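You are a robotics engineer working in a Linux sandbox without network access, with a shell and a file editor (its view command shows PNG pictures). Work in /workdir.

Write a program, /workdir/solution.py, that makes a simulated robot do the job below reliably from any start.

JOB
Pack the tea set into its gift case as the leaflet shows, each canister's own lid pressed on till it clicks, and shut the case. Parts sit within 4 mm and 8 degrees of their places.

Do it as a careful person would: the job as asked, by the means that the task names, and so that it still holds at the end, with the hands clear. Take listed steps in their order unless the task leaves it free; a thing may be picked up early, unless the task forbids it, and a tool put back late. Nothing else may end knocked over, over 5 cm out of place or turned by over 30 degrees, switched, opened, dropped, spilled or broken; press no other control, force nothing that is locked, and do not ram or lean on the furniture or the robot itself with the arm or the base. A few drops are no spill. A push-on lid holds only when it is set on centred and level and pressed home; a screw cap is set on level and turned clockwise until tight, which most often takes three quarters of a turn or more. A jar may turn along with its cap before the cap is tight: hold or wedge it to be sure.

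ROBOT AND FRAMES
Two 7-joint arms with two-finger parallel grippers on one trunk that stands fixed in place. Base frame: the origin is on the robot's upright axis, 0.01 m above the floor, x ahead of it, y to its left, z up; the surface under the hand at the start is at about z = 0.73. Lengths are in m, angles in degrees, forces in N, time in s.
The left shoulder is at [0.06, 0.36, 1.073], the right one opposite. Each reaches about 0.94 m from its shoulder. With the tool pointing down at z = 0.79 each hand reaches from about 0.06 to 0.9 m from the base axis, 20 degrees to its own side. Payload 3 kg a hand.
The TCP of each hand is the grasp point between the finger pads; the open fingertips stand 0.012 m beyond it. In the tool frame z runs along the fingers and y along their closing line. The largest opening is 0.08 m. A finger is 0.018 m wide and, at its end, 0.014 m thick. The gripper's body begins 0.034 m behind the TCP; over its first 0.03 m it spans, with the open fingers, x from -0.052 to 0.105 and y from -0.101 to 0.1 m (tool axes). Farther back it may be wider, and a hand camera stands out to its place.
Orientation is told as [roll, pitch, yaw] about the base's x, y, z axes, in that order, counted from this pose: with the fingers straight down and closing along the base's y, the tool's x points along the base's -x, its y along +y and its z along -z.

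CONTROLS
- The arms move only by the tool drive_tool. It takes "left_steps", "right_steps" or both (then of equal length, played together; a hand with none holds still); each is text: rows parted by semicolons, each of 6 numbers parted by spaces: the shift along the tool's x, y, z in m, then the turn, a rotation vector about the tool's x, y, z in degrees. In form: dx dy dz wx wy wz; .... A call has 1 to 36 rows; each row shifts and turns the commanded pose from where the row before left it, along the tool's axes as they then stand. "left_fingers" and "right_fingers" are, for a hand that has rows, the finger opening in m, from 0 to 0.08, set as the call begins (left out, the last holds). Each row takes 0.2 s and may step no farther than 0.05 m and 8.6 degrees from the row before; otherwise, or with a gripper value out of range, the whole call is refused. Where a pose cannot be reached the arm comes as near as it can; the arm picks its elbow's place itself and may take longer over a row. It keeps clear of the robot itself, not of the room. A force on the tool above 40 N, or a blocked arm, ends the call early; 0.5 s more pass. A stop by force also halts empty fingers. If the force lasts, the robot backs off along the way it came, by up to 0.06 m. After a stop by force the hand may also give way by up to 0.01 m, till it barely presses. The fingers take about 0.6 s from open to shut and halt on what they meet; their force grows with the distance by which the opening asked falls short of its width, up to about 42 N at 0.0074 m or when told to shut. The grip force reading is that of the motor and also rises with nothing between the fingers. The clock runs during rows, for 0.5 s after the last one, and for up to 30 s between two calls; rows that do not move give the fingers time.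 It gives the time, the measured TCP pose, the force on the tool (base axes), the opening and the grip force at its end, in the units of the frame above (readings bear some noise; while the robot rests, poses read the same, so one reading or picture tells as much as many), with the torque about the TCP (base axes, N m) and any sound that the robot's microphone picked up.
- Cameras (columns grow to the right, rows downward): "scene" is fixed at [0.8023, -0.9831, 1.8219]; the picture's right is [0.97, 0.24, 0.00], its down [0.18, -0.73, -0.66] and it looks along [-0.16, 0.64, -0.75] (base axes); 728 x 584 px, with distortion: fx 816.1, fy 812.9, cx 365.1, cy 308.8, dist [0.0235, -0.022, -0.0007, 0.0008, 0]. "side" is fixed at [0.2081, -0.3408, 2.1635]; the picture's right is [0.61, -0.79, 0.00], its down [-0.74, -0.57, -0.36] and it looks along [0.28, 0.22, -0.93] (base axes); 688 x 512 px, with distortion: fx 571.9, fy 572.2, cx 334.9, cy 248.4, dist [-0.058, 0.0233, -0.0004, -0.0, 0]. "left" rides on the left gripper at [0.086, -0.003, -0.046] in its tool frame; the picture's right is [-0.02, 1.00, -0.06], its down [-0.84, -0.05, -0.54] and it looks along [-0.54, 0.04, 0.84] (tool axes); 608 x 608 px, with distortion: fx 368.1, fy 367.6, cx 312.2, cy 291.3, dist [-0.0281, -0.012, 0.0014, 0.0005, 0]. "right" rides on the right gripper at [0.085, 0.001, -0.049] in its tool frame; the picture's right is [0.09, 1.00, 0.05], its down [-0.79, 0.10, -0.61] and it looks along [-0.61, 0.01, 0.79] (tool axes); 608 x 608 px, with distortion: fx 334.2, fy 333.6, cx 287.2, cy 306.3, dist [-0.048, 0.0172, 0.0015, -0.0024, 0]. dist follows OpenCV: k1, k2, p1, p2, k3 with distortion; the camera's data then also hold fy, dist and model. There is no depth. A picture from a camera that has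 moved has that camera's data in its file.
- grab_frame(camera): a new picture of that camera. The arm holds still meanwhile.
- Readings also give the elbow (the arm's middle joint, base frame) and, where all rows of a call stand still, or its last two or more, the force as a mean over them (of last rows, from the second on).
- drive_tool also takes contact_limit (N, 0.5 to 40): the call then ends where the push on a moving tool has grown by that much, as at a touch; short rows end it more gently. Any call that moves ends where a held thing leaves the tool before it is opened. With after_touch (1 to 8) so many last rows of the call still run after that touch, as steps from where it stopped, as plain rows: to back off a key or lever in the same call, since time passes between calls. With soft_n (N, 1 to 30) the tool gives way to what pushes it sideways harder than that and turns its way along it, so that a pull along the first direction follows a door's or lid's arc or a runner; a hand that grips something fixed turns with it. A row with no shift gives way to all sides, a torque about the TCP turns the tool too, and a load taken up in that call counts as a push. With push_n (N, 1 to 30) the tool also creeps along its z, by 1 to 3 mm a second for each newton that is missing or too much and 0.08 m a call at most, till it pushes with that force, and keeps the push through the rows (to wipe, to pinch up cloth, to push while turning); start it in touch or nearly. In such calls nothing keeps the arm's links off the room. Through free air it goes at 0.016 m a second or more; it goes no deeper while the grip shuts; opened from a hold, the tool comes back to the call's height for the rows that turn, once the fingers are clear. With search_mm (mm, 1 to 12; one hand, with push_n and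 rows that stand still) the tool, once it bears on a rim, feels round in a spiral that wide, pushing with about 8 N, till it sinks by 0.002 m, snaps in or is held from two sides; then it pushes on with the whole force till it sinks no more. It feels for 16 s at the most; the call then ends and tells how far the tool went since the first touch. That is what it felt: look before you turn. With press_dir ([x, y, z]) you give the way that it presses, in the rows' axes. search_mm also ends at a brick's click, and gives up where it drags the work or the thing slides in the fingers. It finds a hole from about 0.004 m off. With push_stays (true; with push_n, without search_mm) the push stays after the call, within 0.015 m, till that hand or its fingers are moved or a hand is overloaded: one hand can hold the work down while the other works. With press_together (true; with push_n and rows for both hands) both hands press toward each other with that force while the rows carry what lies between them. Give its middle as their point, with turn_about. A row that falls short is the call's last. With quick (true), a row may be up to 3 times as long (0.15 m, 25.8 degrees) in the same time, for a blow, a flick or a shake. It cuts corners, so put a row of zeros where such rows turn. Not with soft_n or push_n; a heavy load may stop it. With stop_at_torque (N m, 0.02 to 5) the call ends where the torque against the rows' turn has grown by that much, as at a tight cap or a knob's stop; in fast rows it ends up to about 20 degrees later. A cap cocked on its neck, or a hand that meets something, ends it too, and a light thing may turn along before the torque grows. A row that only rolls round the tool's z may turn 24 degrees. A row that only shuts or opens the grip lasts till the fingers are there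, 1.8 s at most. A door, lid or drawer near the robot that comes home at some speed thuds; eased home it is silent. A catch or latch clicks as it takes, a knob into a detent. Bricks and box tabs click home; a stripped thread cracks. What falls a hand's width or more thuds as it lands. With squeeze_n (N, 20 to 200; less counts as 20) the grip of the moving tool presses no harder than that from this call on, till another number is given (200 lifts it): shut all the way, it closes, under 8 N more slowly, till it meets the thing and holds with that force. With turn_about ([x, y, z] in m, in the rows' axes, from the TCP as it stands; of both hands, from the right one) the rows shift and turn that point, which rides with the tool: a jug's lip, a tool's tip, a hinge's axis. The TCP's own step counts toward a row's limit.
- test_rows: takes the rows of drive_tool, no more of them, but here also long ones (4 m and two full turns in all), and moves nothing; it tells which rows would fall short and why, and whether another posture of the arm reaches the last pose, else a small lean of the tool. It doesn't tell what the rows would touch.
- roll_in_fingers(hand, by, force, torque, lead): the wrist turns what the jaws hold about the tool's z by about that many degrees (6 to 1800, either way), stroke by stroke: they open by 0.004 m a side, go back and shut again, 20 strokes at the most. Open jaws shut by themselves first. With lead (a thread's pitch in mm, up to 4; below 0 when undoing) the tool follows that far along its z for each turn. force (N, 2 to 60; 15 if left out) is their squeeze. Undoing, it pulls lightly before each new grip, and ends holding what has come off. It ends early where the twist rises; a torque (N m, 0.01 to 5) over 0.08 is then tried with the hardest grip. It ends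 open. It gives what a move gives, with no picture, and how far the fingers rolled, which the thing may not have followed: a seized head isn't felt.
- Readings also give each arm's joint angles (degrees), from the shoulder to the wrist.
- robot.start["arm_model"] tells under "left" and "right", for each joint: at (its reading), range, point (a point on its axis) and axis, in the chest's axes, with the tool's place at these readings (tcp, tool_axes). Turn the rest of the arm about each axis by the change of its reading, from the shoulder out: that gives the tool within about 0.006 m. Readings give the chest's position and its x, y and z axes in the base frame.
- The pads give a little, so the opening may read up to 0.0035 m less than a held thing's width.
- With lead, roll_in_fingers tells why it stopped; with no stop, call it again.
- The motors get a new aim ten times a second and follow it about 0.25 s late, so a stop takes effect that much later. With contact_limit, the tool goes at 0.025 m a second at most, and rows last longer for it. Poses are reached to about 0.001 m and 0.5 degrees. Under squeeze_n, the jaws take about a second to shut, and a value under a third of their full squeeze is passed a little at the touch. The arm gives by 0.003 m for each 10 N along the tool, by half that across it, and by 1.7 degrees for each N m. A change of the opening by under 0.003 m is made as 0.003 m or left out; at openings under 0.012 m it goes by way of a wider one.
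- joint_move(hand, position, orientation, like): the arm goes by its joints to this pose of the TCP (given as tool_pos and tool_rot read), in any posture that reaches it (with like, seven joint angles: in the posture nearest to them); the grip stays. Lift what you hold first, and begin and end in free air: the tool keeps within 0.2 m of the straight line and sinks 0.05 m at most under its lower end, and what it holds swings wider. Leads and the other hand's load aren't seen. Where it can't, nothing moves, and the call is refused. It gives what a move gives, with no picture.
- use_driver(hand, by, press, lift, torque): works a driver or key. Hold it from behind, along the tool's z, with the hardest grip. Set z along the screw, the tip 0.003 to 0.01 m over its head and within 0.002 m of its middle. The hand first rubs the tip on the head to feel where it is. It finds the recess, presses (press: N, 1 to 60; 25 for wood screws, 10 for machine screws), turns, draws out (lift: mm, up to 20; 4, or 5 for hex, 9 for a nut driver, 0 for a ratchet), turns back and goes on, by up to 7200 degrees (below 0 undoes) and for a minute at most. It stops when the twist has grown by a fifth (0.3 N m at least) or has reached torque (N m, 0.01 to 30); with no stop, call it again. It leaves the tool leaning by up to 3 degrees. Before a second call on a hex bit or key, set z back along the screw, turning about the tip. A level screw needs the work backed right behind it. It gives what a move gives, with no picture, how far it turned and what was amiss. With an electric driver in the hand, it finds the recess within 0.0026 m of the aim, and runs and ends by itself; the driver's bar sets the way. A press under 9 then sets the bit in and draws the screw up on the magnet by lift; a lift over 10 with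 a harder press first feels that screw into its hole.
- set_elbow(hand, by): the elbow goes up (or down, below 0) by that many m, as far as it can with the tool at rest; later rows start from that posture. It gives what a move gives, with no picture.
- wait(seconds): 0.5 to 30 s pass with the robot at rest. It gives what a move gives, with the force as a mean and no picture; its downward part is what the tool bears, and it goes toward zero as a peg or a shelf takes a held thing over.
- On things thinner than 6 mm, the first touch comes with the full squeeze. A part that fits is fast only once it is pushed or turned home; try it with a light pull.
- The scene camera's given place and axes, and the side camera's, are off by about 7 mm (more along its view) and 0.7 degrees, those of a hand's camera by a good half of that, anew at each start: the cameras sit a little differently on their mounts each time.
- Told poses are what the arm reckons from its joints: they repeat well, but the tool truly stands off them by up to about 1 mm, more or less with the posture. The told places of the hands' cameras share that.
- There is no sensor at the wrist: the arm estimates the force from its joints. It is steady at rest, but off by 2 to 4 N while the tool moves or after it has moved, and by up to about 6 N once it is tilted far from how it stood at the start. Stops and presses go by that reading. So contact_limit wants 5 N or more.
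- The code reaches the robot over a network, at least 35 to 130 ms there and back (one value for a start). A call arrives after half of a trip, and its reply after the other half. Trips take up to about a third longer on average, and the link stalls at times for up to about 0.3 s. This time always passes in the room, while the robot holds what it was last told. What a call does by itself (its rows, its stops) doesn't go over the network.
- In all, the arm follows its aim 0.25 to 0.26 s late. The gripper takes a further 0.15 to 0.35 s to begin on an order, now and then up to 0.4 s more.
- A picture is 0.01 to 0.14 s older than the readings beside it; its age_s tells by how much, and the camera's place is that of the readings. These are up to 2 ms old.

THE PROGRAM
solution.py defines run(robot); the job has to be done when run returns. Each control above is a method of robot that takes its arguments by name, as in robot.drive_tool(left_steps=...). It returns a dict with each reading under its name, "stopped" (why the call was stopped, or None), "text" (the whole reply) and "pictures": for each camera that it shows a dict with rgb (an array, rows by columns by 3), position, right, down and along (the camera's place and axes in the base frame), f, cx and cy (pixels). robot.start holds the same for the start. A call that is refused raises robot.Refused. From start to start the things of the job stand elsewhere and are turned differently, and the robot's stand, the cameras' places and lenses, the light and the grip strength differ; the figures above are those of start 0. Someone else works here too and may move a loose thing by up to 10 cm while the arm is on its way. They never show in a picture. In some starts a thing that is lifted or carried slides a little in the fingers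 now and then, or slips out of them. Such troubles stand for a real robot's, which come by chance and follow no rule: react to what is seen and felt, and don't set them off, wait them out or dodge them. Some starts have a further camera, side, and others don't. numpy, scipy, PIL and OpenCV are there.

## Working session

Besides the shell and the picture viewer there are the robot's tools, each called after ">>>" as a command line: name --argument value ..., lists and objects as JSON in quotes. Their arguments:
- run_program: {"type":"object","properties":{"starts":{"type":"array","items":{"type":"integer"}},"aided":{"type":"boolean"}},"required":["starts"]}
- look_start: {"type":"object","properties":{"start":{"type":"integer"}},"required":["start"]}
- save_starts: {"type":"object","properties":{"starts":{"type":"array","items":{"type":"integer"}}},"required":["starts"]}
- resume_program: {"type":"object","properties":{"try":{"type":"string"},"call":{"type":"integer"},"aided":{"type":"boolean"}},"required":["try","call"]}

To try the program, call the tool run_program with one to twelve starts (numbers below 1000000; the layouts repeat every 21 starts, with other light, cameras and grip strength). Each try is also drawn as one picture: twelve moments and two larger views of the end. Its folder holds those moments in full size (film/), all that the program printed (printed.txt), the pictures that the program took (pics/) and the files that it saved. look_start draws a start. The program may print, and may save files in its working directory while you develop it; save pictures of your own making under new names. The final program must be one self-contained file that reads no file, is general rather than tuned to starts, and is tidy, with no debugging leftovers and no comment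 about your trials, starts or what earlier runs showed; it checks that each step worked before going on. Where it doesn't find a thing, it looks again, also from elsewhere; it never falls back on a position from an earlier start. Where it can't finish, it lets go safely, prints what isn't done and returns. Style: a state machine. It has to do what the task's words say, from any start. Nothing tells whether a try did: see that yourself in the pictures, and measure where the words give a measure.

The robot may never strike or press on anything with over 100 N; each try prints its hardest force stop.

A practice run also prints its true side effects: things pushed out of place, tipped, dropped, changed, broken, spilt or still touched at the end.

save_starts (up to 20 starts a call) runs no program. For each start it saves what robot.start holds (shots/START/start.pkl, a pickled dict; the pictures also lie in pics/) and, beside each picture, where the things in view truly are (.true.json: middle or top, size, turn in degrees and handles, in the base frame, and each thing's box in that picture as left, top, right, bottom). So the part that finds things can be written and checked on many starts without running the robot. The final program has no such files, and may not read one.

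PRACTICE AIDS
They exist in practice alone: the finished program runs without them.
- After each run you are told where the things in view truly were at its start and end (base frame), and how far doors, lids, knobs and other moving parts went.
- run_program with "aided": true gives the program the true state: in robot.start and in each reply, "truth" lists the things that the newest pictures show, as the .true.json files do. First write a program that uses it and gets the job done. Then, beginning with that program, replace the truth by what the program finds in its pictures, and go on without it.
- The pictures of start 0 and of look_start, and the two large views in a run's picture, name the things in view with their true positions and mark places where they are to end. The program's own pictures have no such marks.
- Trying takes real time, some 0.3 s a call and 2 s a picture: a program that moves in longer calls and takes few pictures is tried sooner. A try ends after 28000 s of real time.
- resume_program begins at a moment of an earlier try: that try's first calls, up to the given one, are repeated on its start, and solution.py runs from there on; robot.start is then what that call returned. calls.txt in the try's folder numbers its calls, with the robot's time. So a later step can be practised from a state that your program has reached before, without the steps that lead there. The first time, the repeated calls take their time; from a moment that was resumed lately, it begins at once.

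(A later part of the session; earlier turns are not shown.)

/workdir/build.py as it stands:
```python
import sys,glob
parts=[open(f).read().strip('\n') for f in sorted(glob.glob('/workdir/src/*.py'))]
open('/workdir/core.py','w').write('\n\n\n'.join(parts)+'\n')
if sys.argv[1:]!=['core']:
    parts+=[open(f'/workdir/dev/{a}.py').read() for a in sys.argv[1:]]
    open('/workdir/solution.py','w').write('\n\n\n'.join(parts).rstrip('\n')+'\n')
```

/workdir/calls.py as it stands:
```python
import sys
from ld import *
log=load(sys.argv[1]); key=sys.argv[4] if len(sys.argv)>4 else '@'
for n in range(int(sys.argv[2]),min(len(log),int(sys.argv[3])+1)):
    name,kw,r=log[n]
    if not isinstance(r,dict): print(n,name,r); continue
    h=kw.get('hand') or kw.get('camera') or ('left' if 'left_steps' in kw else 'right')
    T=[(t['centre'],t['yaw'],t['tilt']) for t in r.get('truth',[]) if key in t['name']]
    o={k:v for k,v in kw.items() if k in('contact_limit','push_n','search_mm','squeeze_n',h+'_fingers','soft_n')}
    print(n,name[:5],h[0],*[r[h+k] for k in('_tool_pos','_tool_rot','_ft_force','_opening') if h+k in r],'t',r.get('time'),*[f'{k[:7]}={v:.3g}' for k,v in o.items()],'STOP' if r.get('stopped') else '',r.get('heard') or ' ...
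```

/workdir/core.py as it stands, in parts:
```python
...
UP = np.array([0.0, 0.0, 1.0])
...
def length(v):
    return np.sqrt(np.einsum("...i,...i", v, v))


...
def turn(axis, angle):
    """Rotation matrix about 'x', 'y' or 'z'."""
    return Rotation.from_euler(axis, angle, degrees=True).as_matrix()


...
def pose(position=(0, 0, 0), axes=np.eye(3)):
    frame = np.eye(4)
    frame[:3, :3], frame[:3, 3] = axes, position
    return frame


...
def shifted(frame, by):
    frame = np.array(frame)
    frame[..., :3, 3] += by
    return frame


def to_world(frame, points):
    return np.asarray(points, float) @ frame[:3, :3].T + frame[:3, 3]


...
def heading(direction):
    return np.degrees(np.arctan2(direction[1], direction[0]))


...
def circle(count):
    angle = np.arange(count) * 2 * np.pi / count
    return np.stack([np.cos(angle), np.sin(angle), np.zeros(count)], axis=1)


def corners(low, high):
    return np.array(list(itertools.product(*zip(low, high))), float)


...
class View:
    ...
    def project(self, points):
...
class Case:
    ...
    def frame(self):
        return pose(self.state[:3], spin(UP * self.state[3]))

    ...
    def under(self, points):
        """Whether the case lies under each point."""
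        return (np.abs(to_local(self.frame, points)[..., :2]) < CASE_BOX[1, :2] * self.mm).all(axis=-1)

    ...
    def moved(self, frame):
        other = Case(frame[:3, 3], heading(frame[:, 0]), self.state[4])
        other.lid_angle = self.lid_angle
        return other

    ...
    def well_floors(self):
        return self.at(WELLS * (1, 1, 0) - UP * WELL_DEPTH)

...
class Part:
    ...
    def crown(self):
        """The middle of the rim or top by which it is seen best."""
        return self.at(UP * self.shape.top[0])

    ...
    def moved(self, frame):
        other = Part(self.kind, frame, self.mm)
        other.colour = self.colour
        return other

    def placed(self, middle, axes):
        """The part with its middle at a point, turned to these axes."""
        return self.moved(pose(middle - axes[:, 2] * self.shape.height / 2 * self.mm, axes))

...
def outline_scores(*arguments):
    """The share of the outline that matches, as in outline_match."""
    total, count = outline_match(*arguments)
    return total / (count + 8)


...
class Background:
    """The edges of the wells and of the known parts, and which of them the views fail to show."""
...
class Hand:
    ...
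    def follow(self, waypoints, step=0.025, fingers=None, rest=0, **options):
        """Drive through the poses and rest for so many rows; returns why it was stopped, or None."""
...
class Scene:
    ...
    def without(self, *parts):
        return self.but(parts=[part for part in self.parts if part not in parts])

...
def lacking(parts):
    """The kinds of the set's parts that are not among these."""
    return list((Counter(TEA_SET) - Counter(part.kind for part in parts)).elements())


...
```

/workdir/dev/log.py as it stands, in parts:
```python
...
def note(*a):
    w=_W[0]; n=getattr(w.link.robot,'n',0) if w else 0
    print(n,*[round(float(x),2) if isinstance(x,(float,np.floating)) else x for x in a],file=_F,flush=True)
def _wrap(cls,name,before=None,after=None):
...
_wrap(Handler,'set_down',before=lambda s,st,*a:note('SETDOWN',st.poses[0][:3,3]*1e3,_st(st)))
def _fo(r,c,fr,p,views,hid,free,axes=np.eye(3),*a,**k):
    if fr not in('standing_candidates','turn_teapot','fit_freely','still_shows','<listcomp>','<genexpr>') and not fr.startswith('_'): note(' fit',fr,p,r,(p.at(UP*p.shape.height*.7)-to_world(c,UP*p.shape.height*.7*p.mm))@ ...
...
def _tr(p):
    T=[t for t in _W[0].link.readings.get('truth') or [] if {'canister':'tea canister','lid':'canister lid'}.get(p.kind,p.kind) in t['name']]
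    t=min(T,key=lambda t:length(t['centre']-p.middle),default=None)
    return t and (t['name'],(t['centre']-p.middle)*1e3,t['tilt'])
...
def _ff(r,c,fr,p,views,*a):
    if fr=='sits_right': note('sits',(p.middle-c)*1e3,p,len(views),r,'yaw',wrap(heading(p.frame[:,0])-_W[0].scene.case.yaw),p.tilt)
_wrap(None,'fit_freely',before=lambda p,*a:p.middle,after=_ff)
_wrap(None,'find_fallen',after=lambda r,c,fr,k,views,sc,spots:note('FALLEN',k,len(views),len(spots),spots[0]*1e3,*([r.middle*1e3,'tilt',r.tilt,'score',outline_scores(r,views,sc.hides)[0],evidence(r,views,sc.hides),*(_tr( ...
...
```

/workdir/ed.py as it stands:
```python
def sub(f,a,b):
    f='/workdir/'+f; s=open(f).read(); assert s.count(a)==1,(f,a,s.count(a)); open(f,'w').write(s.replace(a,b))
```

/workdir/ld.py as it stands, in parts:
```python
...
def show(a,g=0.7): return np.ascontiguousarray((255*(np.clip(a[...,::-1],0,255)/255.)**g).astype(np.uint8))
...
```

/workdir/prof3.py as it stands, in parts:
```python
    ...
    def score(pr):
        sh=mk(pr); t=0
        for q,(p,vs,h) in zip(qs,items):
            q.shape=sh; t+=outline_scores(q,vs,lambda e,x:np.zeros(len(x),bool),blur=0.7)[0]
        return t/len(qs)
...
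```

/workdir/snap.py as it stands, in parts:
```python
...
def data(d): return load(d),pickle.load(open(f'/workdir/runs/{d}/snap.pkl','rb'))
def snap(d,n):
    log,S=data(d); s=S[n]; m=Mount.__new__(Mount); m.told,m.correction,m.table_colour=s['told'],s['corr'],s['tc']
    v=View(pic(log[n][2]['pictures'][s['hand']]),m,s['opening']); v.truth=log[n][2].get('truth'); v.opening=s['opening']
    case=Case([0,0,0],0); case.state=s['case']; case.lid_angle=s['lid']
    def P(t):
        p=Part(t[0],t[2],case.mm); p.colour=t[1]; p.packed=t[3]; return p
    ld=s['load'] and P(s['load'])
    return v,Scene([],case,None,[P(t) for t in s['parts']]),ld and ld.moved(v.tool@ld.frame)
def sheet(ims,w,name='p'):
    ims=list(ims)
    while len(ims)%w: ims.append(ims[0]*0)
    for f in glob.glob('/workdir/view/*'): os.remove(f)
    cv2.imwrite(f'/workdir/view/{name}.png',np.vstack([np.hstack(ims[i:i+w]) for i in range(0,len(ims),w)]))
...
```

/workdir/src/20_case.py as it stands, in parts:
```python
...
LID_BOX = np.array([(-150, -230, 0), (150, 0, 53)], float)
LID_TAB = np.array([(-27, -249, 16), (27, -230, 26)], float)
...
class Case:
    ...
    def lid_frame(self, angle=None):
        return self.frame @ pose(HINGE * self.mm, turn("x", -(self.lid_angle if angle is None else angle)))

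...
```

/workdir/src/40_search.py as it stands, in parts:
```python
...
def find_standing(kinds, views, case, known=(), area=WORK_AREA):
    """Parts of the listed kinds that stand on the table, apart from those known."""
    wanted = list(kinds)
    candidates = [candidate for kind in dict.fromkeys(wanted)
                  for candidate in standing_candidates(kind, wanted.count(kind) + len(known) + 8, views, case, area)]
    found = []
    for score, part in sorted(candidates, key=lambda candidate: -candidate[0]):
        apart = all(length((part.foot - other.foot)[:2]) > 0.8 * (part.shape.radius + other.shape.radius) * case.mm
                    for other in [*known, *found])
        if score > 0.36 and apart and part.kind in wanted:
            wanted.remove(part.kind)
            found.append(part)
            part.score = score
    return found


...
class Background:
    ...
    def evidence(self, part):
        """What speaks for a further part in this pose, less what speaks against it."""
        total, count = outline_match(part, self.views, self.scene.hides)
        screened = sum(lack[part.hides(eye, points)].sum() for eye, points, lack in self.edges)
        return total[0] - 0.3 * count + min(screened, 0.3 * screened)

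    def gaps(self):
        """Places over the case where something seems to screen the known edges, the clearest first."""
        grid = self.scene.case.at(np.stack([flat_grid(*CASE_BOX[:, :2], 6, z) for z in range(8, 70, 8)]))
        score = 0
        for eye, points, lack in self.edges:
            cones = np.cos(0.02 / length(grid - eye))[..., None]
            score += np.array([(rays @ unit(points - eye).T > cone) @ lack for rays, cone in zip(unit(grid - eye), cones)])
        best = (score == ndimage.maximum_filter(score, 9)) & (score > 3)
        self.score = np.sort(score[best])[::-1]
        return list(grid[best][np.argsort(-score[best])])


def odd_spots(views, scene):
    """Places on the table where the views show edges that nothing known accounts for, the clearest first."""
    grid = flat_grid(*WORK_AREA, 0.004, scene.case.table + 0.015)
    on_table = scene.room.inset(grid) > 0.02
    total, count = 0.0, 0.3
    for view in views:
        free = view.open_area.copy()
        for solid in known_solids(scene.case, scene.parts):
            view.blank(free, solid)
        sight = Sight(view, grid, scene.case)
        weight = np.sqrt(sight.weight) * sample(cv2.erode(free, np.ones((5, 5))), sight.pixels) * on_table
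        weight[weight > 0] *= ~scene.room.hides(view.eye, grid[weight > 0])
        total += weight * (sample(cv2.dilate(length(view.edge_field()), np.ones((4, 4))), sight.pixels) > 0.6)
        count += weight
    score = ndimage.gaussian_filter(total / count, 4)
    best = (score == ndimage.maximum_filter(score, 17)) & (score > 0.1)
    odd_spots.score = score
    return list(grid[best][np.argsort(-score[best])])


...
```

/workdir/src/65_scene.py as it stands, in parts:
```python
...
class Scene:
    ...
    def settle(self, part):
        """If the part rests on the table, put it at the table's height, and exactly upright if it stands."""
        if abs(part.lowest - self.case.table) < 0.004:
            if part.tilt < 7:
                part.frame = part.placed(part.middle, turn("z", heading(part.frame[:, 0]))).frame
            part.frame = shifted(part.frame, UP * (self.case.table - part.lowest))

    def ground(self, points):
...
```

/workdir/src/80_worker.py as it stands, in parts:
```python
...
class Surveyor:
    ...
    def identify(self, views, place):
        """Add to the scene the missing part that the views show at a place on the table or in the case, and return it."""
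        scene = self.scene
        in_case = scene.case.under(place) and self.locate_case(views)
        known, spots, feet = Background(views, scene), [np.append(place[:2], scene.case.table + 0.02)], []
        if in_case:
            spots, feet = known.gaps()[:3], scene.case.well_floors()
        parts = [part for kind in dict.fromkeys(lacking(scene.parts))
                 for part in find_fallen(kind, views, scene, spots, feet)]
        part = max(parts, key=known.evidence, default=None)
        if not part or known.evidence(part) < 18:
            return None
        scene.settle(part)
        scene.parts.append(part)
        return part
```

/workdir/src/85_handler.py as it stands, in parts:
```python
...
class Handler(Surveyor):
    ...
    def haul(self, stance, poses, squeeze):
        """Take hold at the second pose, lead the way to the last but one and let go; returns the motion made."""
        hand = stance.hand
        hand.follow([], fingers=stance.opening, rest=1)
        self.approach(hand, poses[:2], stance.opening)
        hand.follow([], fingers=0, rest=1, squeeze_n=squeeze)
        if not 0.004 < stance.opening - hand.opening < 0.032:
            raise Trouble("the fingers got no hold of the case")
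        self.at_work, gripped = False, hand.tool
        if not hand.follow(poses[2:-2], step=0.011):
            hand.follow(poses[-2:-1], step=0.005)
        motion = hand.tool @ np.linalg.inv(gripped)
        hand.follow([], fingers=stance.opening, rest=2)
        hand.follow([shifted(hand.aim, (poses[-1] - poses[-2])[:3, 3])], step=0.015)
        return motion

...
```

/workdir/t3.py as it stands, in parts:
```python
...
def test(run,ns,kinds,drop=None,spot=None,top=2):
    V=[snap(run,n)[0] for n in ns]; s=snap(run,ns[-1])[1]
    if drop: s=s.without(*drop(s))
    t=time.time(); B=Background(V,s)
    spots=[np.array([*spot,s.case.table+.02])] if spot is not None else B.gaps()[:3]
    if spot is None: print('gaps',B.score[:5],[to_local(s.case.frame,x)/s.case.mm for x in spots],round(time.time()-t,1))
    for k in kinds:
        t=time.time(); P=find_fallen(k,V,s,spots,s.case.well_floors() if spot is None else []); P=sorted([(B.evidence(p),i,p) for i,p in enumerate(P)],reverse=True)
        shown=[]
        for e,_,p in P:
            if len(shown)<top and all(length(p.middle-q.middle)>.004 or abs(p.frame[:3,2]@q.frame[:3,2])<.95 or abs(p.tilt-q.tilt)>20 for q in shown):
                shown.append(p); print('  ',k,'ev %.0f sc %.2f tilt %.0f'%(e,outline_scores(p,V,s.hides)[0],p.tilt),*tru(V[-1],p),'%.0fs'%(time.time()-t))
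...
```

```bash
cd /workdir && python3 - <<'E'
from ed import sub
sub('src/40_search.py','''& (score > 3)
        self.score = np.sort(score[best])[::-1]
''','''& (score > 10)
''')
sub('src/40_search.py','''    odd_spots.score = score
''','')
sub('src/40_search.py','''            part.score = score
''','')
sub('src/80_worker.py','known.evidence(part) < 18','known.evidence(part) < 30')
sub('t3.py',"B.score[:5],","")
sub('src/65_scene.py','''        """If the part rests on the table, put it at the table's height, and exactly upright if it stands."""
        if abs(part.lowest - self.case.table) < 0.004:
            if part.tilt < 7:
                part.frame = part.placed(part.middle, turn("z", heading(part.frame[:, 0]))).frame
            part.frame = shifted(part.frame, UP * (self.case.table - part.lowest))
''','''        """Put the part exactly upright if it stands on the table or in a well, and on the table if it lies there."""
        floor = self.case.well_floors()[0, 2] if self.case.under(part.foot) else self.case.table
        standing = part.moved(pose([*part.crown[:2], floor], turn("z", heading(part.frame[:, 0]))))
        if part.tilt < 12 and length(standing.crown - part.crown) < 0.0035:
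            part.frame = standing.frame
        elif abs(part.lowest - self.case.table) < 0.004:
            part.frame = shifted(part.frame, UP * (self.case.table - part.lowest))
''')
E
grep -n "\.score" dev/log.py | cut -c1-400; grep -n "find_fallen" dev/log.py; python3 calls.py 018_start14 690 699 "case" | cut -c1-230; sed -n '/^def plan_shutting/,/^def /p' src/70_plan.py; cat src/60_hand.py | sed -n 1,111p
```

```text
51:_wrap(None,'find_fallen',after=lambda r,c,fr,k,views,sc,spots:note('FALLEN',k,len(views),len(spots),spots[0]*1e3,*([r.middle*1e3,'tilt',r.tilt,'score',outline_scores(r,views,sc.hides)[0],evidence(r,views,sc.hides),*(_tr(r) or ())] if r else [None])))
690 drive l [0.6958, 0.1747, 1.0448] [-0.2, 0.0, -112.9] [-2.1, 0.5, 0.1] 0.0723 t 1168.2 left_fi=0.072   ([0.623, 0.006, 0.756], -23.0, 0)
691 drive l [0.6958, 0.1747, 1.0053] [-0.2, 0.0, -112.9] [-2.6, -0.3, 0.5] 0.0723 t 1170.6 contact=9 left_fi=0.072   ([0.623, 0.006, 0.756], -23.0, 0)
692 drive l [0.6954, 0.1751, 1.0055] [0.0, 0.2, -112.9] [-0.7, 0.4, -0.1] 0.0488 t 1172.6 squeeze=20 left_fi=0   ([0.623, 0.006, 0.756], -23.0, 0)
693 drive l [0.5871, -0.081, 0.8985] [0.0, 11.6, -112.9] [1.2, -0.4, 1.1] 0.0488 t 1180.4   ([0.623, 0.005, 0.756], -23.0, 0)
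694 drive l [0.5768, -0.1057, 0.8324] [0.0, 13.8, -112.9] [0.0, 0.8, 0.0] 0.0488 t 1182.6   ([0.623, 0.005, 0.756], -23.0, 0)
695 drive l [0.5748, -0.1103, 0.7992] [0.1, 15.1, -112.9] [-0.6, 3.2, 4.1] 0.0488 t 1184.8  thud ([0.623, 0.004, 0.756], -23.0, 0)
696 drive l [0.5748, -0.1103, 0.7992] [0.1, 15.0, -112.9] [-2.4, 0.1, 1.9] 0.0719 t 1186.6 left_fi=0.072   ([0.623, 0.004, 0.756], -23.0, 0)
697 drive l [0.57, -0.1215, 0.8366] [0.1, 15.0, -112.9] [-0.9, -0.4, -1.1] 0.0719 t 1187.8   ([0.623, 0.004, 0.756], -23.0, 0)
698 grab_ l t None   ([0.623, 0.004, 0.756], -23.0, 0)
699 grab_ l t None   ([0.623, 0.004, 0.756], -23.0, 0)
def plan_shutting(scene):
    """The best way to lower the lid by its tab.

    Its poses: clear of the shut lid, along the lid's arc from shut to open, and clear of the open lid.
    """
    case = scene.case
    angles = np.linspace(0.3, case.lid_angle, 13)
    tabs = [to_world(case.lid_frame(angle), TAB_GRIP * case.mm) for angle in angles]
    ways = np.array([[pads_at(tab, case.yaw + 90 * flip, -flip * lean)
                      for tab, lean in zip(tabs, np.linspace(last, first, len(tabs)))]
                     for flip in (1, -1) for last in (15, 30) for first in (0, 20, 40, -25)])
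    ends = ways[:, [0, -1]]
    clear = shifted(ends, -0.04 * ends[..., :3, 2])
    ways = np.concatenate([clear[:, :1], ways, clear[:, 1:]], axis=1)
    found = []
    for hand in scene.hands:
        postures, able = trace(hand.arm, ways)
        if able.any():
            gaps = []
            for k, angle in enumerate(np.pad(angles, 1, "edge")):
                lowered = case.moved(case.frame)
                lowered.lid_angle = angle
                gaps.append(scene.but(case=lowered).clearance(hand, postures[able, k], None))
            costs = effort(hand.arm, postures[able], ways[able, 0], np.maximum(0, np.min(gaps, axis=0)))
            costs += 0.025 * np.degrees(np.arccos(np.clip(-ways[able, -1, 2, 2], -1, 1)))
            found += [Stance(hand, *each, TAB_OPENING) for each in zip(ways[able], postures[able, -1], costs)]
    return cheapest(found)


def plan_drag(scene, seats, frames):
class Trouble(Exception):
    """A step did not go as it should."""


class Link:
    """The robot, and its latest readings."""

    def __init__(self, robot):
        self.robot = robot
        self.readings = robot.start
        self.sounds = ""

    def call(self, control, **arguments):
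        self.readings = getattr(self.robot, control)(**arguments)
        self.sounds += str(self.readings.get("heard") or "")
        return self.readings["stopped"]


class Hand:
    """One arm with its gripper and camera."""

    def __init__(self, link, name):
        self.link, self.name = link, name
        start = link.readings
        chest = pose(start["chest position"], np.array(start["chest axes"]).T)
        self.arm = Arm(start["arm_model"][name], chest)
        self.side = np.sign(self.arm.shoulder[1])
        self.rest_pose = tool_pose((0.33, self.arm.shoulder[1], 1.2))
        self.rest_joints = self.arm.natural(self.rest_pose[None])[0][0]
        centres, radii = self.arm.spheres(self.arm.forward(self.rest_joints[None])[1])
        self.rest_spheres = (np.vstack([centres[0], self.arm.shoulder, to_world(self.rest_pose, -0.07 * UP)]),
                             np.concatenate([radii, [0.12, 0.12]]) + 0.02)
        self.mount = Mount(self._picture(), self.tool)
        self.aim = self.tool  # the commanded pose
        self.load = None  # what the fingers hold, as a part in the tool's frame
        self.load_width = 0.0

    def _reading(self, key):
        return np.array(self.link.readings[f"{self.name}_{key}"], float)

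    def _picture(self):
        return self.link.robot.grab_frame(camera=self.name)["pictures"][self.name]

    @property
    def tool(self):
        roll, pitch, yaw = self._reading("tool_rot")
        return tool_pose(self._reading("tool_pos"), yaw, pitch, roll)

    @property
    def joints(self):
        return np.radians(self._reading("joint angles"))

    @property
    def opening(self):
        return float(self._reading("opening"))

    def feel_load(self):
        """Raise Trouble if the fingers don't hold what they should."""
        if self.load and (abs(self.opening + 0.0015 - self.load_width) > 0.006 or self._reading("grasp_force") < 5):
            lost, self.load = self.load, None
            raise Trouble(f"the {lost} is not in the fingers")

    def look(self):
        return View(self._picture(), self.mount, self.opening)

    def follow(self, waypoints, step=0.025, fingers=None, rest=0, **options):
        """Drive through the poses and rest for so many rows; returns why it was stopped, or None."""
        poses = [self.aim]
        for waypoint in waypoints:
            poses += between(poses[-1], waypoint, step, min(8.0, 400 * step))
        poses += poses[-1:] * rest
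        if fingers is not None:
            options[f"{self.name}_fingers"] = float(np.clip(fingers, 0, 0.08))
        moves = [np.linalg.inv(a) @ b for a, b in zip(poses, poses[1:])]
        rows = [" ".join(f"{v:.6f}" for v in (*move[:3, 3], *np.degrees(rotvec(move[:3, :3])))) for move in moves]
        for first in range(0, len(rows), 36):
            options[f"{self.name}_steps"] = "; ".join(rows[first:first + 36])
            stopped = self.link.call("drive_tool", **options)
            if stopped:
                break
        tool, self.aim = self.tool, poses[-1]
        if stopped:
            way = [each for a, b in zip(poses, poses[1:]) for each in between(a, b, step / 10, 1.0)]
            self.aim = min(way, key=lambda each: np.dot(gap(each, tool), (1, MM)))
        if "push_n" in options or np.dot(gap(self.aim, tool), (1, MM)) > 0.006:
            self.aim = tool
        self.feel_load()
        return stopped

    def swing(self, target, joints):
        """Go to a pose by the joints, in the posture given; returns why it was stopped, or None.

        A wide swing is made in halves, since the robot would choose a way of its own for it.
        """
        halfway = (self.joints + joints) / 2
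        middle = self.arm.forward(halfway[None])[0][0]
        straight = (self.tool + target) / 2
        if length((middle - straight)[:3, 3]) > 0.045 or middle[2, :3] @ unit(straight[2, :3]) < 0.97:
            stopped = self.swing(middle, halfway)
            if stopped:
                return stopped
        roll_pitch_yaw = Rotation.from_matrix(target[:3, :3] @ TOOL_DOWN).as_euler("xyz", degrees=True)
        try:
            stopped = self.link.call("joint_move", hand=self.name, position=target[:3, 3].tolist(),
                                     orientation=roll_pitch_yaw.tolist(), like=np.degrees(joints).tolist())
            self.aim = self.tool if stopped else target
        except self.link.robot.Refused:
            way = self.arm.forward(np.linspace(self.joints, joints, 12)[1:-1])[0]
            stopped = self.follow([*way, target])
        self.feel_load()
        return stopped or ("out of reach" if gap(self.tool, target)[0] > 0.005 else None)
```

```bash
cd /workdir && python3 - <<'E'
from ed import sub
sub('src/85_handler.py','hand.follow(poses[-2:-1], step=0.005)','hand.follow(poses[-2:-1], step=0.0012)')
L=open('dev/log.py').read().split('\n')
L=[("_wrap(Surveyor,'identify',before=lambda s,v,pl:lacking(s.scene.parts),after=lambda r,c,fr,s,views,place:note('FALLEN',c,len(views),place*1e3,*([r,r.middle*1e3,'tilt',r.tilt,'ev',Background(views,s.scene.without(r)).evidence(r),*(_tr(r) or ())] if r else [None])))" if l.startswith("_wrap(None,'find_fallen'") else l) for l in L]
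s='\n'.join(L).replace("note('sits',(p.middle-c)*1e3","note('sits',(p.crown-c)*1e3").replace("_wrap(None,'fit_freely',before=lambda p,*a:p.middle","_wrap(None,'fit_freely',before=lambda p,*a:p.crown")
s=s.replace("def _fo(r,c,fr","_wrap(Handler,'sight',after=lambda r,c,fr,s,p,v:note(' sight',p,outline_scores(r,[v],s.scene.without(p).hides)[0],(r.middle-p.middle)*1e3,*(_tr(r) or ())[1:]))\ndef _fo(r,c,fr")
open('dev/log.py','w').write(s)
E
cat rep.py; grep -n "score" dev/log.py | cut -c1-100; python3 build.py log rec; awk '$1>=800 && $1<=806' runs/018_start15/out.txt | cut -c1-170; python3 calls.py 018_start15 802 806 | cut -c1-200
```

```text
import sys,glob,re,numpy as np
for d in sorted(glob.glob(f'/workdir/runs/{sys.argv[1]}*'),key=lambda d:(d.split('_')[0],int(re.findall(r'start(\d+)',d)[0]))):
    L=open(d+'/out.txt').read().split('\n'); out=[]; pick=''; ls=-9; snaps=0
    for l in L:
        w=l.split()
        if len(w)<2: continue
        v=lambda:np.array(re.findall(r'\[(.*?)\]',l)[0].split(),float); l=re.sub(' +',' ',l)
        if w[1]=='PICK': pick=' <'+re.sub(r'\[.*\] ','',l.split('PICK ')[1])+'>'; continue
        if w[1] in('==','fit','case','calib','grip','INSERT','SETDOWN','pressed','lid','down'): continue
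        if w[1]=='depth' and abs(v()[2])<(2.6 if re.search('(red|black|blue) lid',pick) else 2.6): continue
        if w[1]=='sits' and np.abs(v()).max()<2.5 and float(w[-1])<3.5 and float(w[-4])>.4: continue
        if 'None heard: snap' in l: snaps+=1; continue
        if w[1]=='~SLID':
            n=int(w[0]); same=n-ls<5 and np.abs(v()-lv).max()<2; ls=n; lv=v()
            if same: continue
        out.append(l[:260].replace('; the commanded pose is now the measured one','').replace(' heard: None','')+(pick if w[1] in('depth','sits','TROUBLE') else ''))
    print('---',d.split('/')[-1],'snaps',snaps,[l for l in L if '==' in l][-1]); print('\n'.join(out))
24:_wrap(Handler,'sight',after=lambda r,c,fr,s,p,v:note(' sight',p,outline_scores(r,[v],s.scene.with
800  ! drive_tool stopped: None heard: snap
802 == fetch t=1470 cpu=267
802 PICK black lid [ 401.  -221.1  745.2] left lean 24 cost 3.5
805 TROUBLE no free way for the left arm
805 == recover t=1475 cpu=268
805 == look_again t=1475 cpu=268
802 drive r [0.3363, -0.0031, 0.9075] [0.2, 11.9, 51.9] [-0.7, 0.5, -0.3] 0.0504 t 1469.8 right_f=0.0502  
803 joint r [0.2562, 0.0082, 1.0175] [0.3, 11.7, 51.8] [0.4, 1.1, 0.2] 0.0504 t 1471.4  
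804 joint r [0.365, -0.176, 1.124] [-0.5, 6.0, 25.6] [1.0, 1.1, 0.2] 0.0504 t 1473.1  
805 joint r [0.3302, -0.3594, 1.1994] [0.0, -0.1, 0.1] [0.1, -0.5, 0.0] 0.0504 t 1475.4  
806 joint l [0.4, 0.2994, 1.16] [0.1, 20.0, 0.0] [-0.7, 0.7, 1.3] 0.0504 t 1477.7  
```

```bash
cd /workdir && python3 - <<'E'
from ed import sub
sub('rep.py',"""        if w[1]=='sits' and np.abs(v()).max()<2.5 and float(w[-1])<3.5 and float(w[-4])>.4: continue
""","""        if w[1]=='sits' and np.linalg.norm(v())<2.2 and float(w[-1])<(9 if 'cup' in l else 3.5) and float(w[-4])>.45: continue
        if w[1]=='sight':
            B=[np.array(b.split(),float) for b in re.findall(r'\\[(.*?)\\]',l)]
            if np.abs(B[0]).max()<2.5 and (len(B)<2 or np.abs(B[1][:2]).max()<2.2 or np.abs(B[1]).max()>30): continue
""")
E
```

```text
(no output)
```

>>> run_program --starts '[16,17,18,19,0]' --aided true

```text
start 16: the program ran to its end; ended at 1047 s after 588 calls; force stops 0; side effects: none; picture: runs/019_start16/film.png
truly, at the start (base frame, m): wooden gift case middle [0.641, 0.038, 0.758], turned -94.0 degrees; small clay teapot middle [0.381, 0.205, 0.765], turned 125.0 degrees; small clay lid middle [0.439, 0.351, 0.754], turned 37.0 degrees; green serving beaker middle [0.746, -0.272, 0.769], turned 10.0 degrees; tea strainer middle [0.852, 0.082, 0.755], turned -72.0 degrees; white tasting cup middle [0.477, -0.061, 0.762], turned -30.0 degrees; white tasting cup middle [0.764, 0.247, 0.762], turned 129.0 degrees; white tasting cup middle [0.757, 0.388, 0.762], turned 116.0 degrees; green tasting cup middle [0.524, -0.375, 0.762], turned 3.0 degrees; green tasting cup middle [0.708, 0.289, 0.762], turned 110.0 degrees; green tasting cup middle [0.621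, 0.302, 0.762], turned 177.0 degrees; red tea canister middle [0.51, 0.425, 0.771], turned 113.0 degrees; black tea canister middle [0.52, -0.25, 0.771], turned -19.0 degrees; blue tea canister middle [0.527, -0.193, 0.771], turned 72.0 degrees; red canister lid middle [0.773, -0.359, 0.75], turned 31.0 degrees; black canister lid middle [0.874, -0.105, 0.75], turned 166.0 degrees
truly, at the end (base frame, m): wooden gift case middle [0.601, 0.037, 0.758], turned -4.0 degrees; small clay teapot middle [0.529, 0.105, 0.775], turned -4.0 degrees; small clay lid middle [0.53, 0.105, 0.804], turned 30.0 degrees; green serving beaker middle [0.644, 0.098, 0.778], turned 77.0 degrees; tea strainer middle [0.644, 0.098, 0.8], turned 50.0 degrees; white tasting cup middle [0.495, 0.034, 0.772], turned -4.0 degrees; white tasting cup middle [0.563, 0.028, 0.772], turned 145.0 degrees; white tasting cup middle [0.631, 0.024, 0.772], turned 31.0 degrees; green tasting cup middle [0.49, -0.031, 0.772], turned 68.0 degrees; green tasting cup middle [0.626, -0.042, 0.772], turned 21.0 degrees; green tasting cup middle [0.558, -0.037, 0.772], turned 113.0 degrees; red tea canister middle [0.713, 0.099, 0.78], turned -2.0 degrees; black tea canister middle [0.708, 0.028, 0.78], turned 6.0 degrees; blue tea canister middle [0.703, -0.041, 0.78], turned 78.0 degrees; red canister lid middle [0.713, 0.099, 0.807], turned 66.0 degrees; black canister lid middle [0.708, 0.028, 0.807], turned 101.0 degrees

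start 17: the program ran to its end; ended at 1017 s after 557 calls; force stops 0; side effects: none; picture: runs/019_start17/film.png
truly, at the start (base frame, m): wooden gift case middle [0.659, -0.039, 0.764], turned 158.0 degrees; small clay teapot middle [0.542, 0.205, 0.771], turned -85.0 degrees; small clay lid middle [0.791, 0.437, 0.76], turned 112.0 degrees; green serving beaker middle [0.404, 0.276, 0.775], turned 50.0 degrees; tea strainer middle [0.613, -0.428, 0.761], turned -62.0 degrees; white tasting cup middle [0.765, 0.127, 0.768], turned -19.0 degrees; white tasting cup middle [0.746, 0.253, 0.768], turned 114.0 degrees; white tasting cup middle [0.443, -0.313, 0.768], turned 118.0 degrees; green tasting cup middle [0.41, 0.381, 0.768], turned 56.0 degrees; green tasting cup middle [0.895, -0.215, 0.768], turned -42.0 degrees; green tasting cup middle [0.625, -0.281, 0.768], turned -5.0 degrees; red tea canister middle [0.63, 0.147, 0.777], turned -48.0 degrees; black tea canister middle [0.688, -0.378, 0.777], turned -42.0 degrees; blue tea canister middle [0.61, -0.359, 0.777], turned 26.0 degrees; red canister lid middle [0.885, -0.402, 0.755], turned 142.0 degrees; black canister lid middle [0.651, 0.259, 0.755], turned 125.0 degrees
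truly, at the end (base frame, m): wooden gift case middle [0.539, -0.117, 0.764], turned 158.0 degrees; small clay teapot middle [0.59, -0.208, 0.781], turned 159.0 degrees; small clay lid middle [0.589, -0.208, 0.812], turned 40.0 degrees; green serving beaker middle [0.478, -0.165, 0.785], turned 98.0 degrees; tea strainer middle [0.478, -0.166, 0.808], turned 56.0 degrees; white tasting cup middle [0.514, -0.094, 0.778], turned -61.0 degrees; white tasting cup middle [0.58, -0.12, 0.778], turned 92.0 degrees; white tasting cup middle [0.646, -0.147, 0.778], turned 65.0 degrees; green tasting cup middle [0.605, -0.057, 0.778], turned -26.0 degrees; green tasting cup middle [0.539, -0.031, 0.778], turned -117.0 degrees; green tasting cup middle [0.672, -0.085, 0.778], turned 164.0 degrees; red tea canister middle [0.408, -0.143, 0.787], turned -11.0 degrees; black tea canister middle [0.435, -0.074, 0.787], turned -25.0 degrees; blue tea canister middle [0.462, -0.006, 0.787], turned 24.0 degrees; red canister lid middle [0.408, -0.143, 0.815], turned -61.0 degrees; black canister lid middle [0.435, -0.074, 0.815], turned 83.0 degrees

start 18: the program ran to its end; ended at 947 s after 547 calls; force stops 0; side effects: none; picture: runs/019_start18/film.png
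truly, at the start (base frame, m): wooden gift case middle [0.659, -0.093, 0.757], turned -81.0 degrees; small clay teapot middle [0.589, 0.345, 0.765], turned 163.0 degrees; small clay lid middle [0.785, -0.388, 0.754], turned -102.0 degrees; green serving beaker middle [0.899, -0.039, 0.768], turned -161.0 degrees; tea strainer middle [0.623, -0.384, 0.755], turned 29.0 degrees; white tasting cup middle [0.488, -0.344, 0.762], turned 21.0 degrees; white tasting cup middle [0.429, -0.087, 0.762], turned 168.0 degrees; white tasting cup middle [0.416, 0.197, 0.762], turned 6.0 degrees; green tasting cup middle [0.715, 0.238, 0.762], turned -118.0 degrees; green tasting cup middle [0.746, 0.122, 0.762], turned 99.0 degrees; green tasting cup middle [0.425, -0.161, 0.762], turned 27.0 degrees; red tea canister middle [0.911, -0.154, 0.77], turned -142.0 degrees; black tea canister middle [0.812, 0.221, 0.77], turned 42.0 degrees; blue tea canister middle [0.621, -0.288, 0.77], turned 107.0 degrees; red canister lid middle [0.368, -0.375, 0.75], turned 49.0 degrees; black canister lid middle [0.48, 0.089, 0.75], turned 44.0 degrees
truly, at the end (base frame, m): wooden gift case middle [0.579, 0.026, 0.757], turned -51.0 degrees; small clay teapot middle [0.58, 0.123, 0.774], turned -51.0 degrees; small clay lid middle [0.581, 0.124, 0.803], turned -64.0 degrees; green serving beaker middle [0.652, 0.037, 0.778], turned -112.0 degrees; tea strainer middle [0.653, 0.037, 0.799], turned 108.0 degrees; white tasting cup middle [0.588, -0.006, 0.771], turned 20.0 degrees; white tasting cup middle [0.547, 0.048, 0.771], turned 166.0 degrees; white tasting cup middle [0.504, 0.1, 0.771], turned -85.0 degrees; green tasting cup middle [0.539, -0.045, 0.771], turned 100.0 degrees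; green tasting cup middle [0.497, 0.007, 0.771], turned 38.0 degrees; green tasting cup middle [0.456, 0.061, 0.771], turned -4.0 degrees; red tea canister middle [0.7, -0.014, 0.78], turned 126.0 degrees; black tea canister middle [0.644, -0.058, 0.78], turned 41.0 degrees; blue tea canister middle [0.591, -0.1, 0.78], turned 87.0 degrees; red canister lid middle [0.7, -0.014, 0.806], turned -152.0 degrees; black canister lid middle [0.644, -0.058, 0.806], turned -27.0 degrees

start 19: the program ran to its end; ended at 1623 s after 912 calls; force stops 0; side effects: none; picture: runs/019_start19/film.png
truly, at the start (base frame, m): wooden gift case middle [0.63, -0.045, 0.75], turned -94.0 degrees; small clay teapot middle [0.563, 0.198, 0.758], turned -84.0 degrees; small clay lid middle [0.732, 0.34, 0.746], turned -4.0 degrees; green serving beaker middle [0.76, 0.215, 0.762], turned -116.0 degrees; tea strainer middle [0.499, -0.435, 0.747], turned -115.0 degrees; white tasting cup middle [0.653, 0.183, 0.755], turned -113.0 degrees; white tasting cup middle [0.33, -0.217, 0.755], turned 128.0 degrees; white tasting cup middle [0.457, 0.305, 0.755], turned 79.0 degrees; green tasting cup middle [0.604, 0.344, 0.755], turned 5.0 degrees; green tasting cup middle [0.854, -0.057, 0.755], turned -146.0 degrees; green tasting cup middle [0.425, 0.086, 0.755], turned 118.0 degrees; red tea canister middle [0.808, -0.359, 0.764], turned -74.0 degrees; black tea canister middle [0.36, 0.088, 0.764], turned -136.0 degrees; blue tea canister middle [0.719, -0.253, 0.764], turned -129.0 degrees; red canister lid middle [0.852, -0.226, 0.742], turned -163.0 degrees; black canister lid middle [0.433, -0.126, 0.742], turned -27.0 degrees
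truly, at the end (base frame, m): wooden gift case middle [0.588, 0.115, 0.75], turned -79.0 degrees; small clay teapot middle [0.64, 0.209, 0.768], turned -79.0 degrees; small clay lid middle [0.64, 0.209, 0.8], turned 116.0 degrees; green serving beaker middle [0.665, 0.087, 0.772], turned -25.0 degrees; tea strainer middle [0.664, 0.088, 0.796], turned 16.0 degrees; white tasting cup middle [0.582, 0.079, 0.765], turned -123.0 degrees; white tasting cup middle [0.555, 0.224, 0.765], turned 139.0 degrees; white tasting cup middle [0.569, 0.151, 0.765], turned 109.0 degrees; green tasting cup middle [0.501, 0.139, 0.765], turned 36.0 degrees; green tasting cup middle [0.513, 0.066, 0.765], turned 15.0 degrees; green tasting cup middle [0.487, 0.211, 0.765], turned 139.0 degrees; red tea canister middle [0.684, 0.015, 0.774], turned -73.0 degrees; black tea canister middle [0.61, 0.0, 0.774], turned -136.0 degrees; blue tea canister middle [0.535, -0.013, 0.774], turned -78.0 degrees; red canister lid middle [0.684, 0.015, 0.803], turned 180.0 degrees; black canister lid middle [0.61, 0.0, 0.803], turned 24.0 degrees
Not done: the fingers got no hold of the case. Not packed: nothing. The case is not shut.

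start 0: the program ran to its end; ended at 991 s after 559 calls; force stops 0; side effects: none; picture: runs/019_start0/film.png
truly, at the start (base frame, m): wooden gift case middle [0.541, -0.067, 0.746], turned -110.0 degrees; small clay teapot middle [0.444, 0.305, 0.753], turned 124.0 degrees; small clay lid middle [0.788, -0.005, 0.742], turned -4.0 degrees; green serving beaker middle [0.834, -0.239, 0.757], turned 83.0 degrees; tea strainer middle [0.69, -0.443, 0.743], turned 30.0 degrees; white tasting cup middle [0.783, 0.085, 0.75], turned -162.0 degrees; white tasting cup middle [0.624, 0.186, 0.75], turned 104.0 degrees; white tasting cup middle [0.399, 0.113, 0.75], turned 103.0 degrees; green tasting cup middle [0.735, 0.311, 0.75], turned 96.0 degrees; green tasting cup middle [0.717, 0.246, 0.75], turned -2.0 degrees; green tasting cup middle [0.543, -0.272, 0.75], turned 65.0 degrees; red tea canister middle [0.754, -0.143, 0.759], turned 46.0 degrees; black tea canister middle [0.602, -0.33, 0.759], turned -172.0 degrees; blue tea canister middle [0.605, 0.272, 0.759], turned -50.0 degrees; red canister lid middle [0.408, -0.423, 0.738], turned -142.0 degrees; black canister lid middle [0.7, -0.315, 0.738], turned 61.0 degrees
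truly, at the end (base frame, m): wooden gift case middle [0.38, 0.011, 0.746], turned -111.0 degrees; small clay teapot middle [0.466, 0.061, 0.763], turned -110.0 degrees; small clay lid middle [0.466, 0.061, 0.792], turned -155.0 degrees; green serving beaker middle [0.427, -0.047, 0.766], turned 132.0 degrees; tea strainer middle [0.428, -0.047, 0.789], turned 80.0 degrees; white tasting cup middle [0.357, -0.014, 0.76], turned 88.0 degrees; white tasting cup middle [0.381, 0.049, 0.76], turned -127.0 degrees; white tasting cup middle [0.406, 0.113, 0.76], turned 142.0 degrees; green tasting cup middle [0.321, 0.073, 0.76], turned 85.0 degrees; green tasting cup middle [0.344, 0.137, 0.76], turned -112.0 degrees; green tasting cup middle [0.296, 0.009, 0.76], turned -156.0 degrees; red tea canister middle [0.408, -0.115, 0.768], turned -165.0 degrees; black tea canister middle [0.343, -0.09, 0.768], turned -113.0 degrees; blue tea canister middle [0.276, -0.066, 0.768], turned -109.0 degrees; red canister lid middle [0.408, -0.115, 0.795], turned -43.0 degrees; black canister lid middle [0.343, -0.09, 0.795], turned 90.0 degrees
```

```bash
cd /workdir && python3 rep.py 019 2>&1 | cut -c1-200 | head -90; ls runs/019_start16; grep -il "lid" runs/019_start16/*.txt runs/019_start16/*.json 2>/dev/null
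```

```text
--- 019_start0 snaps 3 557 == finish t=987 cpu=83
53 STOCK 16 views 20 []
53 MOVE [-160. 80.] 0.0 1
109 TROUBLE the beaker is not where it was <beaker right lean 0 cost 2.0>
149 FALLEN ['beaker'] 4 [ 814. -302. 744.9] beaker [ 808.5 -296.5 756.4] tilt 0.0 ev 131.11 green serving beaker [-0.5 0.5 0.6] 0
551 LID 22.4
557 LID 0.0
--- 019_start16 snaps 3 585 == finish t=1041 cpu=119
52 STOCK 16 views 20 []
52 MOVE [-40. 0.] 90.0 2
182 ~SLID joint_move strainer [-2.7 0.4 4.2] tilt 0 vs 0.18
197 TROUBLE the clay lid is not in the fingers <clay lid left lean 12 cost 3.0>
239 FALLEN ['clay lid'] 4 [362. 342. 756.9] clay lid [358.2 345.4 753.9] tilt 0.0 ev 136.91 small clay lid [-0.2 -0.4 0.1] 0
507 TROUBLE the blue lid is not in the fingers <blue lid right lean 0 cost 2.5>
544 FALLEN ['lid'] 4 [ 626. -186. 758.5] lid [ 629.2 -191.4 751.3] tilt 0.0 ev 93.65 black canister lid [ 77.8 220.4 55.7] 0
584 LID 0.4
585 LID 0.4
--- 019_start17 snaps 3 554 == finish t=1011 cpu=90
50 STOCK 16 views 20 []
50 MOVE [-120. -80.] 0.0 3
62 ~SLID joint_move white cup [ 3.5 -0.6 0.1] tilt 2 vs 1.13
152 TROUBLE the teapot is not where it was <teapot left lean 0 cost 3.1>
188 FALLEN ['teapot'] 4 [506. 306. 761.2] teapot [505.6 291.1 770.1] tilt 0.0 ev 156.41 small clay teapot [-0.6 -0.1 0.9] 0
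553 LID 0.8
554 LID 0.8
--- 019_start18 snaps 3 544 == finish t=942 cpu=90
51 STOCK 16 views 20 []
51 MOVE [-80. 120.] 30.0 3
377 sits [ 0.2 0.6 -2.4] white cup 4 0.79 yaw -0.27 7.56 <green cup right lean -0 cost 2.1>
456 sits [ 0.2 0.7 -2.4] white cup 4 0.83 yaw -0.27 7.26 <blue canister right lean 0 cost 2.0>
533 sits [ 0.2 0.6 -2.7] white cup 4 0.83 yaw -0.29 7.44 <blue lid left lean 0 cost 2.5>
543 LID 0.8
544 LID 0.8
--- 019_start19 snaps 3 908 == finish t=1615 cpu=128
51 STOCK 16 views 20 []
51 MOVE [-40. 160.] 15.0 3
136 ! drive_tool stopped: stopped in row 4 (left hand): the held thing left the tool
136 ~SLID drive_tool beaker [-0.1 -0.4 48.7] tilt 0 vs 0.14
136 TROUBLE the beaker is not in the fingers <beaker left lean 0 cost 2.1>
177 FALLEN ['beaker'] 4 [850. 58. 748.2] None
188 FALLEN ['beaker'] 4 [508.2 420.1 762. ] beaker [508.3 420.3 761.6] tilt 0.0 ev 117.28 green serving beaker [ 0.7 -0.3 0.4] 0
475 sits [ 0.8 0.6 -2. ] white cup 4 0.89 yaw 0.08 5.33 <blue canister right lean 0 cost 1.9>
555 sits [ 0.9 0.6 -2.2] white cup 4 0.85 yaw 0.11 5.61 <blue lid right lean 0 cost 2.6>
566 LID 22.0
572 LID 8.8
572 TROUBLE the lid of the case is still open <blue lid right lean 0 cost 2.6>
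601 TROUBLE the fingers got no hold of the case <blue lid right lean 0 cost 2.6>
635 TROUBLE the fingers got no hold of the case <blue lid right lean 0 cost 2.6>
669 TROUBLE the fingers got no hold of the case <blue lid right lean 0 cost 2.6>
703 TROUBLE the fingers got no hold of the case <blue lid right lean 0 cost 2.6>
739 TROUBLE the fingers got no hold of the case <blue lid right lean 0 cost 2.6>
771 TROUBLE the fingers got no hold of the case <blue lid right lean 0 cost 2.6>
805 TROUBLE the fingers got no hold of the case <blue lid right lean 0 cost 2.6>
842 TROUBLE the fingers got no hold of the case <blue lid right lean 0 cost 2.6>
874 TROUBLE the fingers got no hold of the case <blue lid right lean 0 cost 2.6>
908 TROUBLE the fingers got no hold of the case <blue lid right lean 0 cost 2.6>
calls.txt
film
film.png
log.pkl
out.txt
pics
printed.txt
snap.pkl
solution.py
runs/019_start16/out.txt
```

View /workdir/runs/019_start19/film.png

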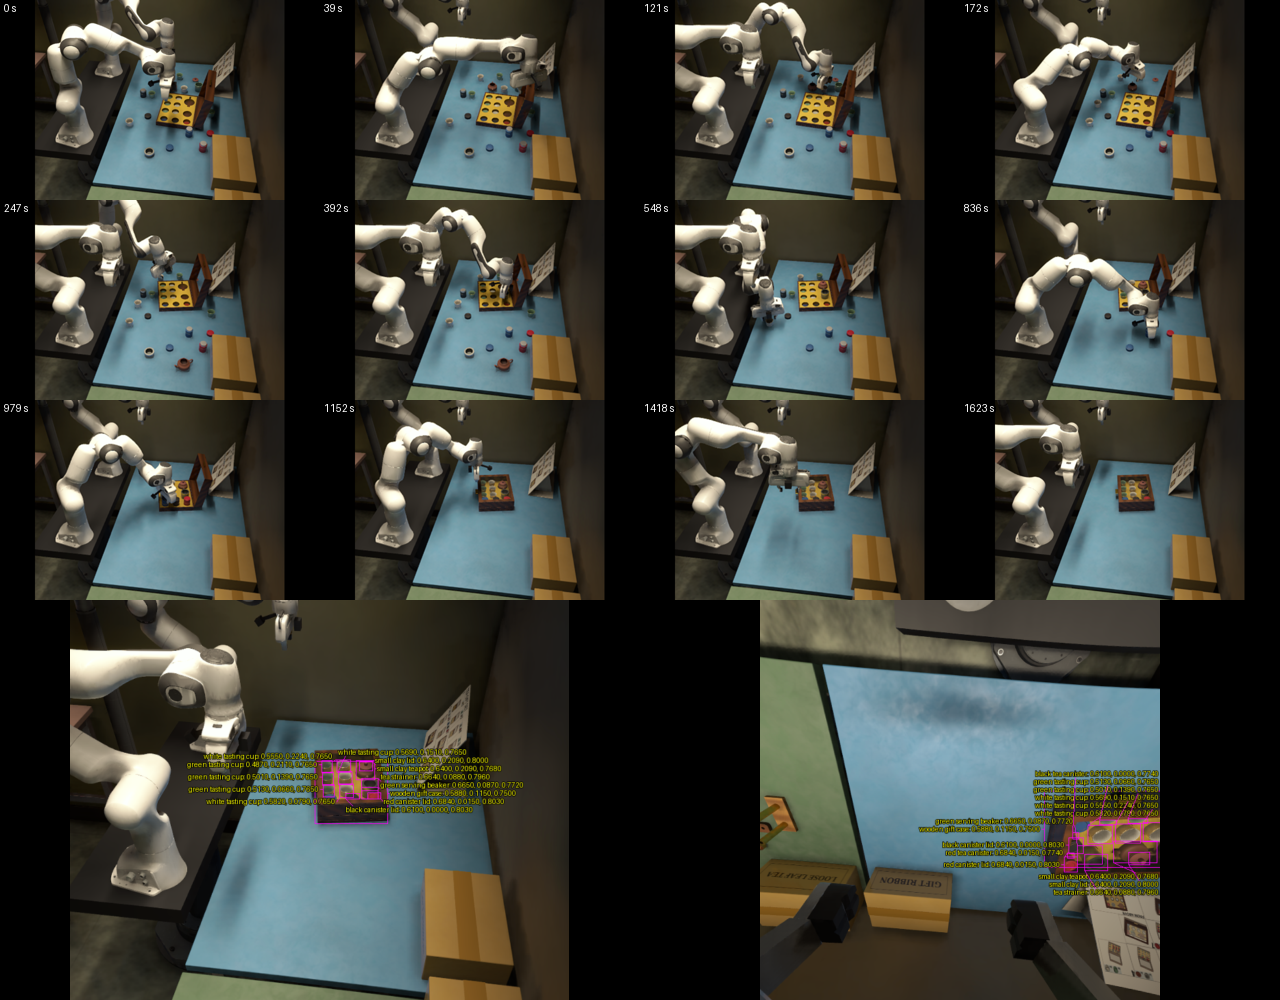

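```bash
cd /workdir && sed -n '/^def measure_lid/,$p' src/20_case.py; cat > t4.py <<'E'
from snap import *
def lidviews(run):
    log,S=data(run); n=[int(l.split()[0]) for l in open(f'runs/{run}/out.txt') if ' LID ' in l]
    ns=[m for m in S if n[0]<=m<=n[1]]; return [snap(run,m)[0] for m in ns],snap(run,ns[0])[1]
if __name__=='__main__':
    V,s=lidviews('019_start19'); ims=[]
    for v in V:
        im=show(v.rgb,.7); F=s.case.lid_frame(0)
        for box in (LID_BOX,LID_TAB):
            C=corners(*box)
            for a,b in itertools.combinations(C,2):
                if (a!=b).sum()==1:
                    for u in v.project(to_world(F,np.linspace(a,b,int(length(a-b)/8)+2)*s.case.mm)): cv2.circle(im,tuple(np.round(u*8).astype(int).tolist()),5,(0,255,255),-1,cv2.LINE_AA,3)
        ims.append(im[::-1,::-1].copy())
    sheet(ims,3)
E
python3 t4.py
```

```text
def measure_lid(case, views, angles):
    """The angle at which the lid's edges match the views best."""
    ends = corners(*LID_BOX)
    lines = [(a, b) for a, b in itertools.combinations(ends, 2) if (a != b).sum() == 1 and min(a[1], b[1]) < 0]
    local = np.vstack([np.linspace(a, b, int(length(b - a) / 8))[1:-1] for a, b in lines])
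    along = np.vstack([np.tile(unit(b - a), (int(length(b - a) / 8) - 2, 1)) for a, b in lines])
    scores = []
    for angle in angles:
        frame = case.lid_frame(angle)
        points = to_world(frame, local * case.mm)
        total, count = 0.0, 30
        for view in views:
            eye = to_local(frame, view.eye) / case.mm
            facing = (((local == LID_BOX[0]) & (eye < LID_BOX[0])) | ((local == LID_BOX[1]) & (eye > LID_BOX[1])))
            pixels, normals = view.normals(points, along @ frame[:3, :3].T)
            seen = view.shows(pixels) & facing.any(axis=1)
            if seen.any():
                slope = length(slopes(view.rgb, pixels[seen], normals[seen], 1.0)[1]).mean(axis=1)
                total += (slope / (slope + 6)).sum()
                count += seen.sum()
        scores.append(total / count)
    return float(angles[int(np.argmax(scores))])
```

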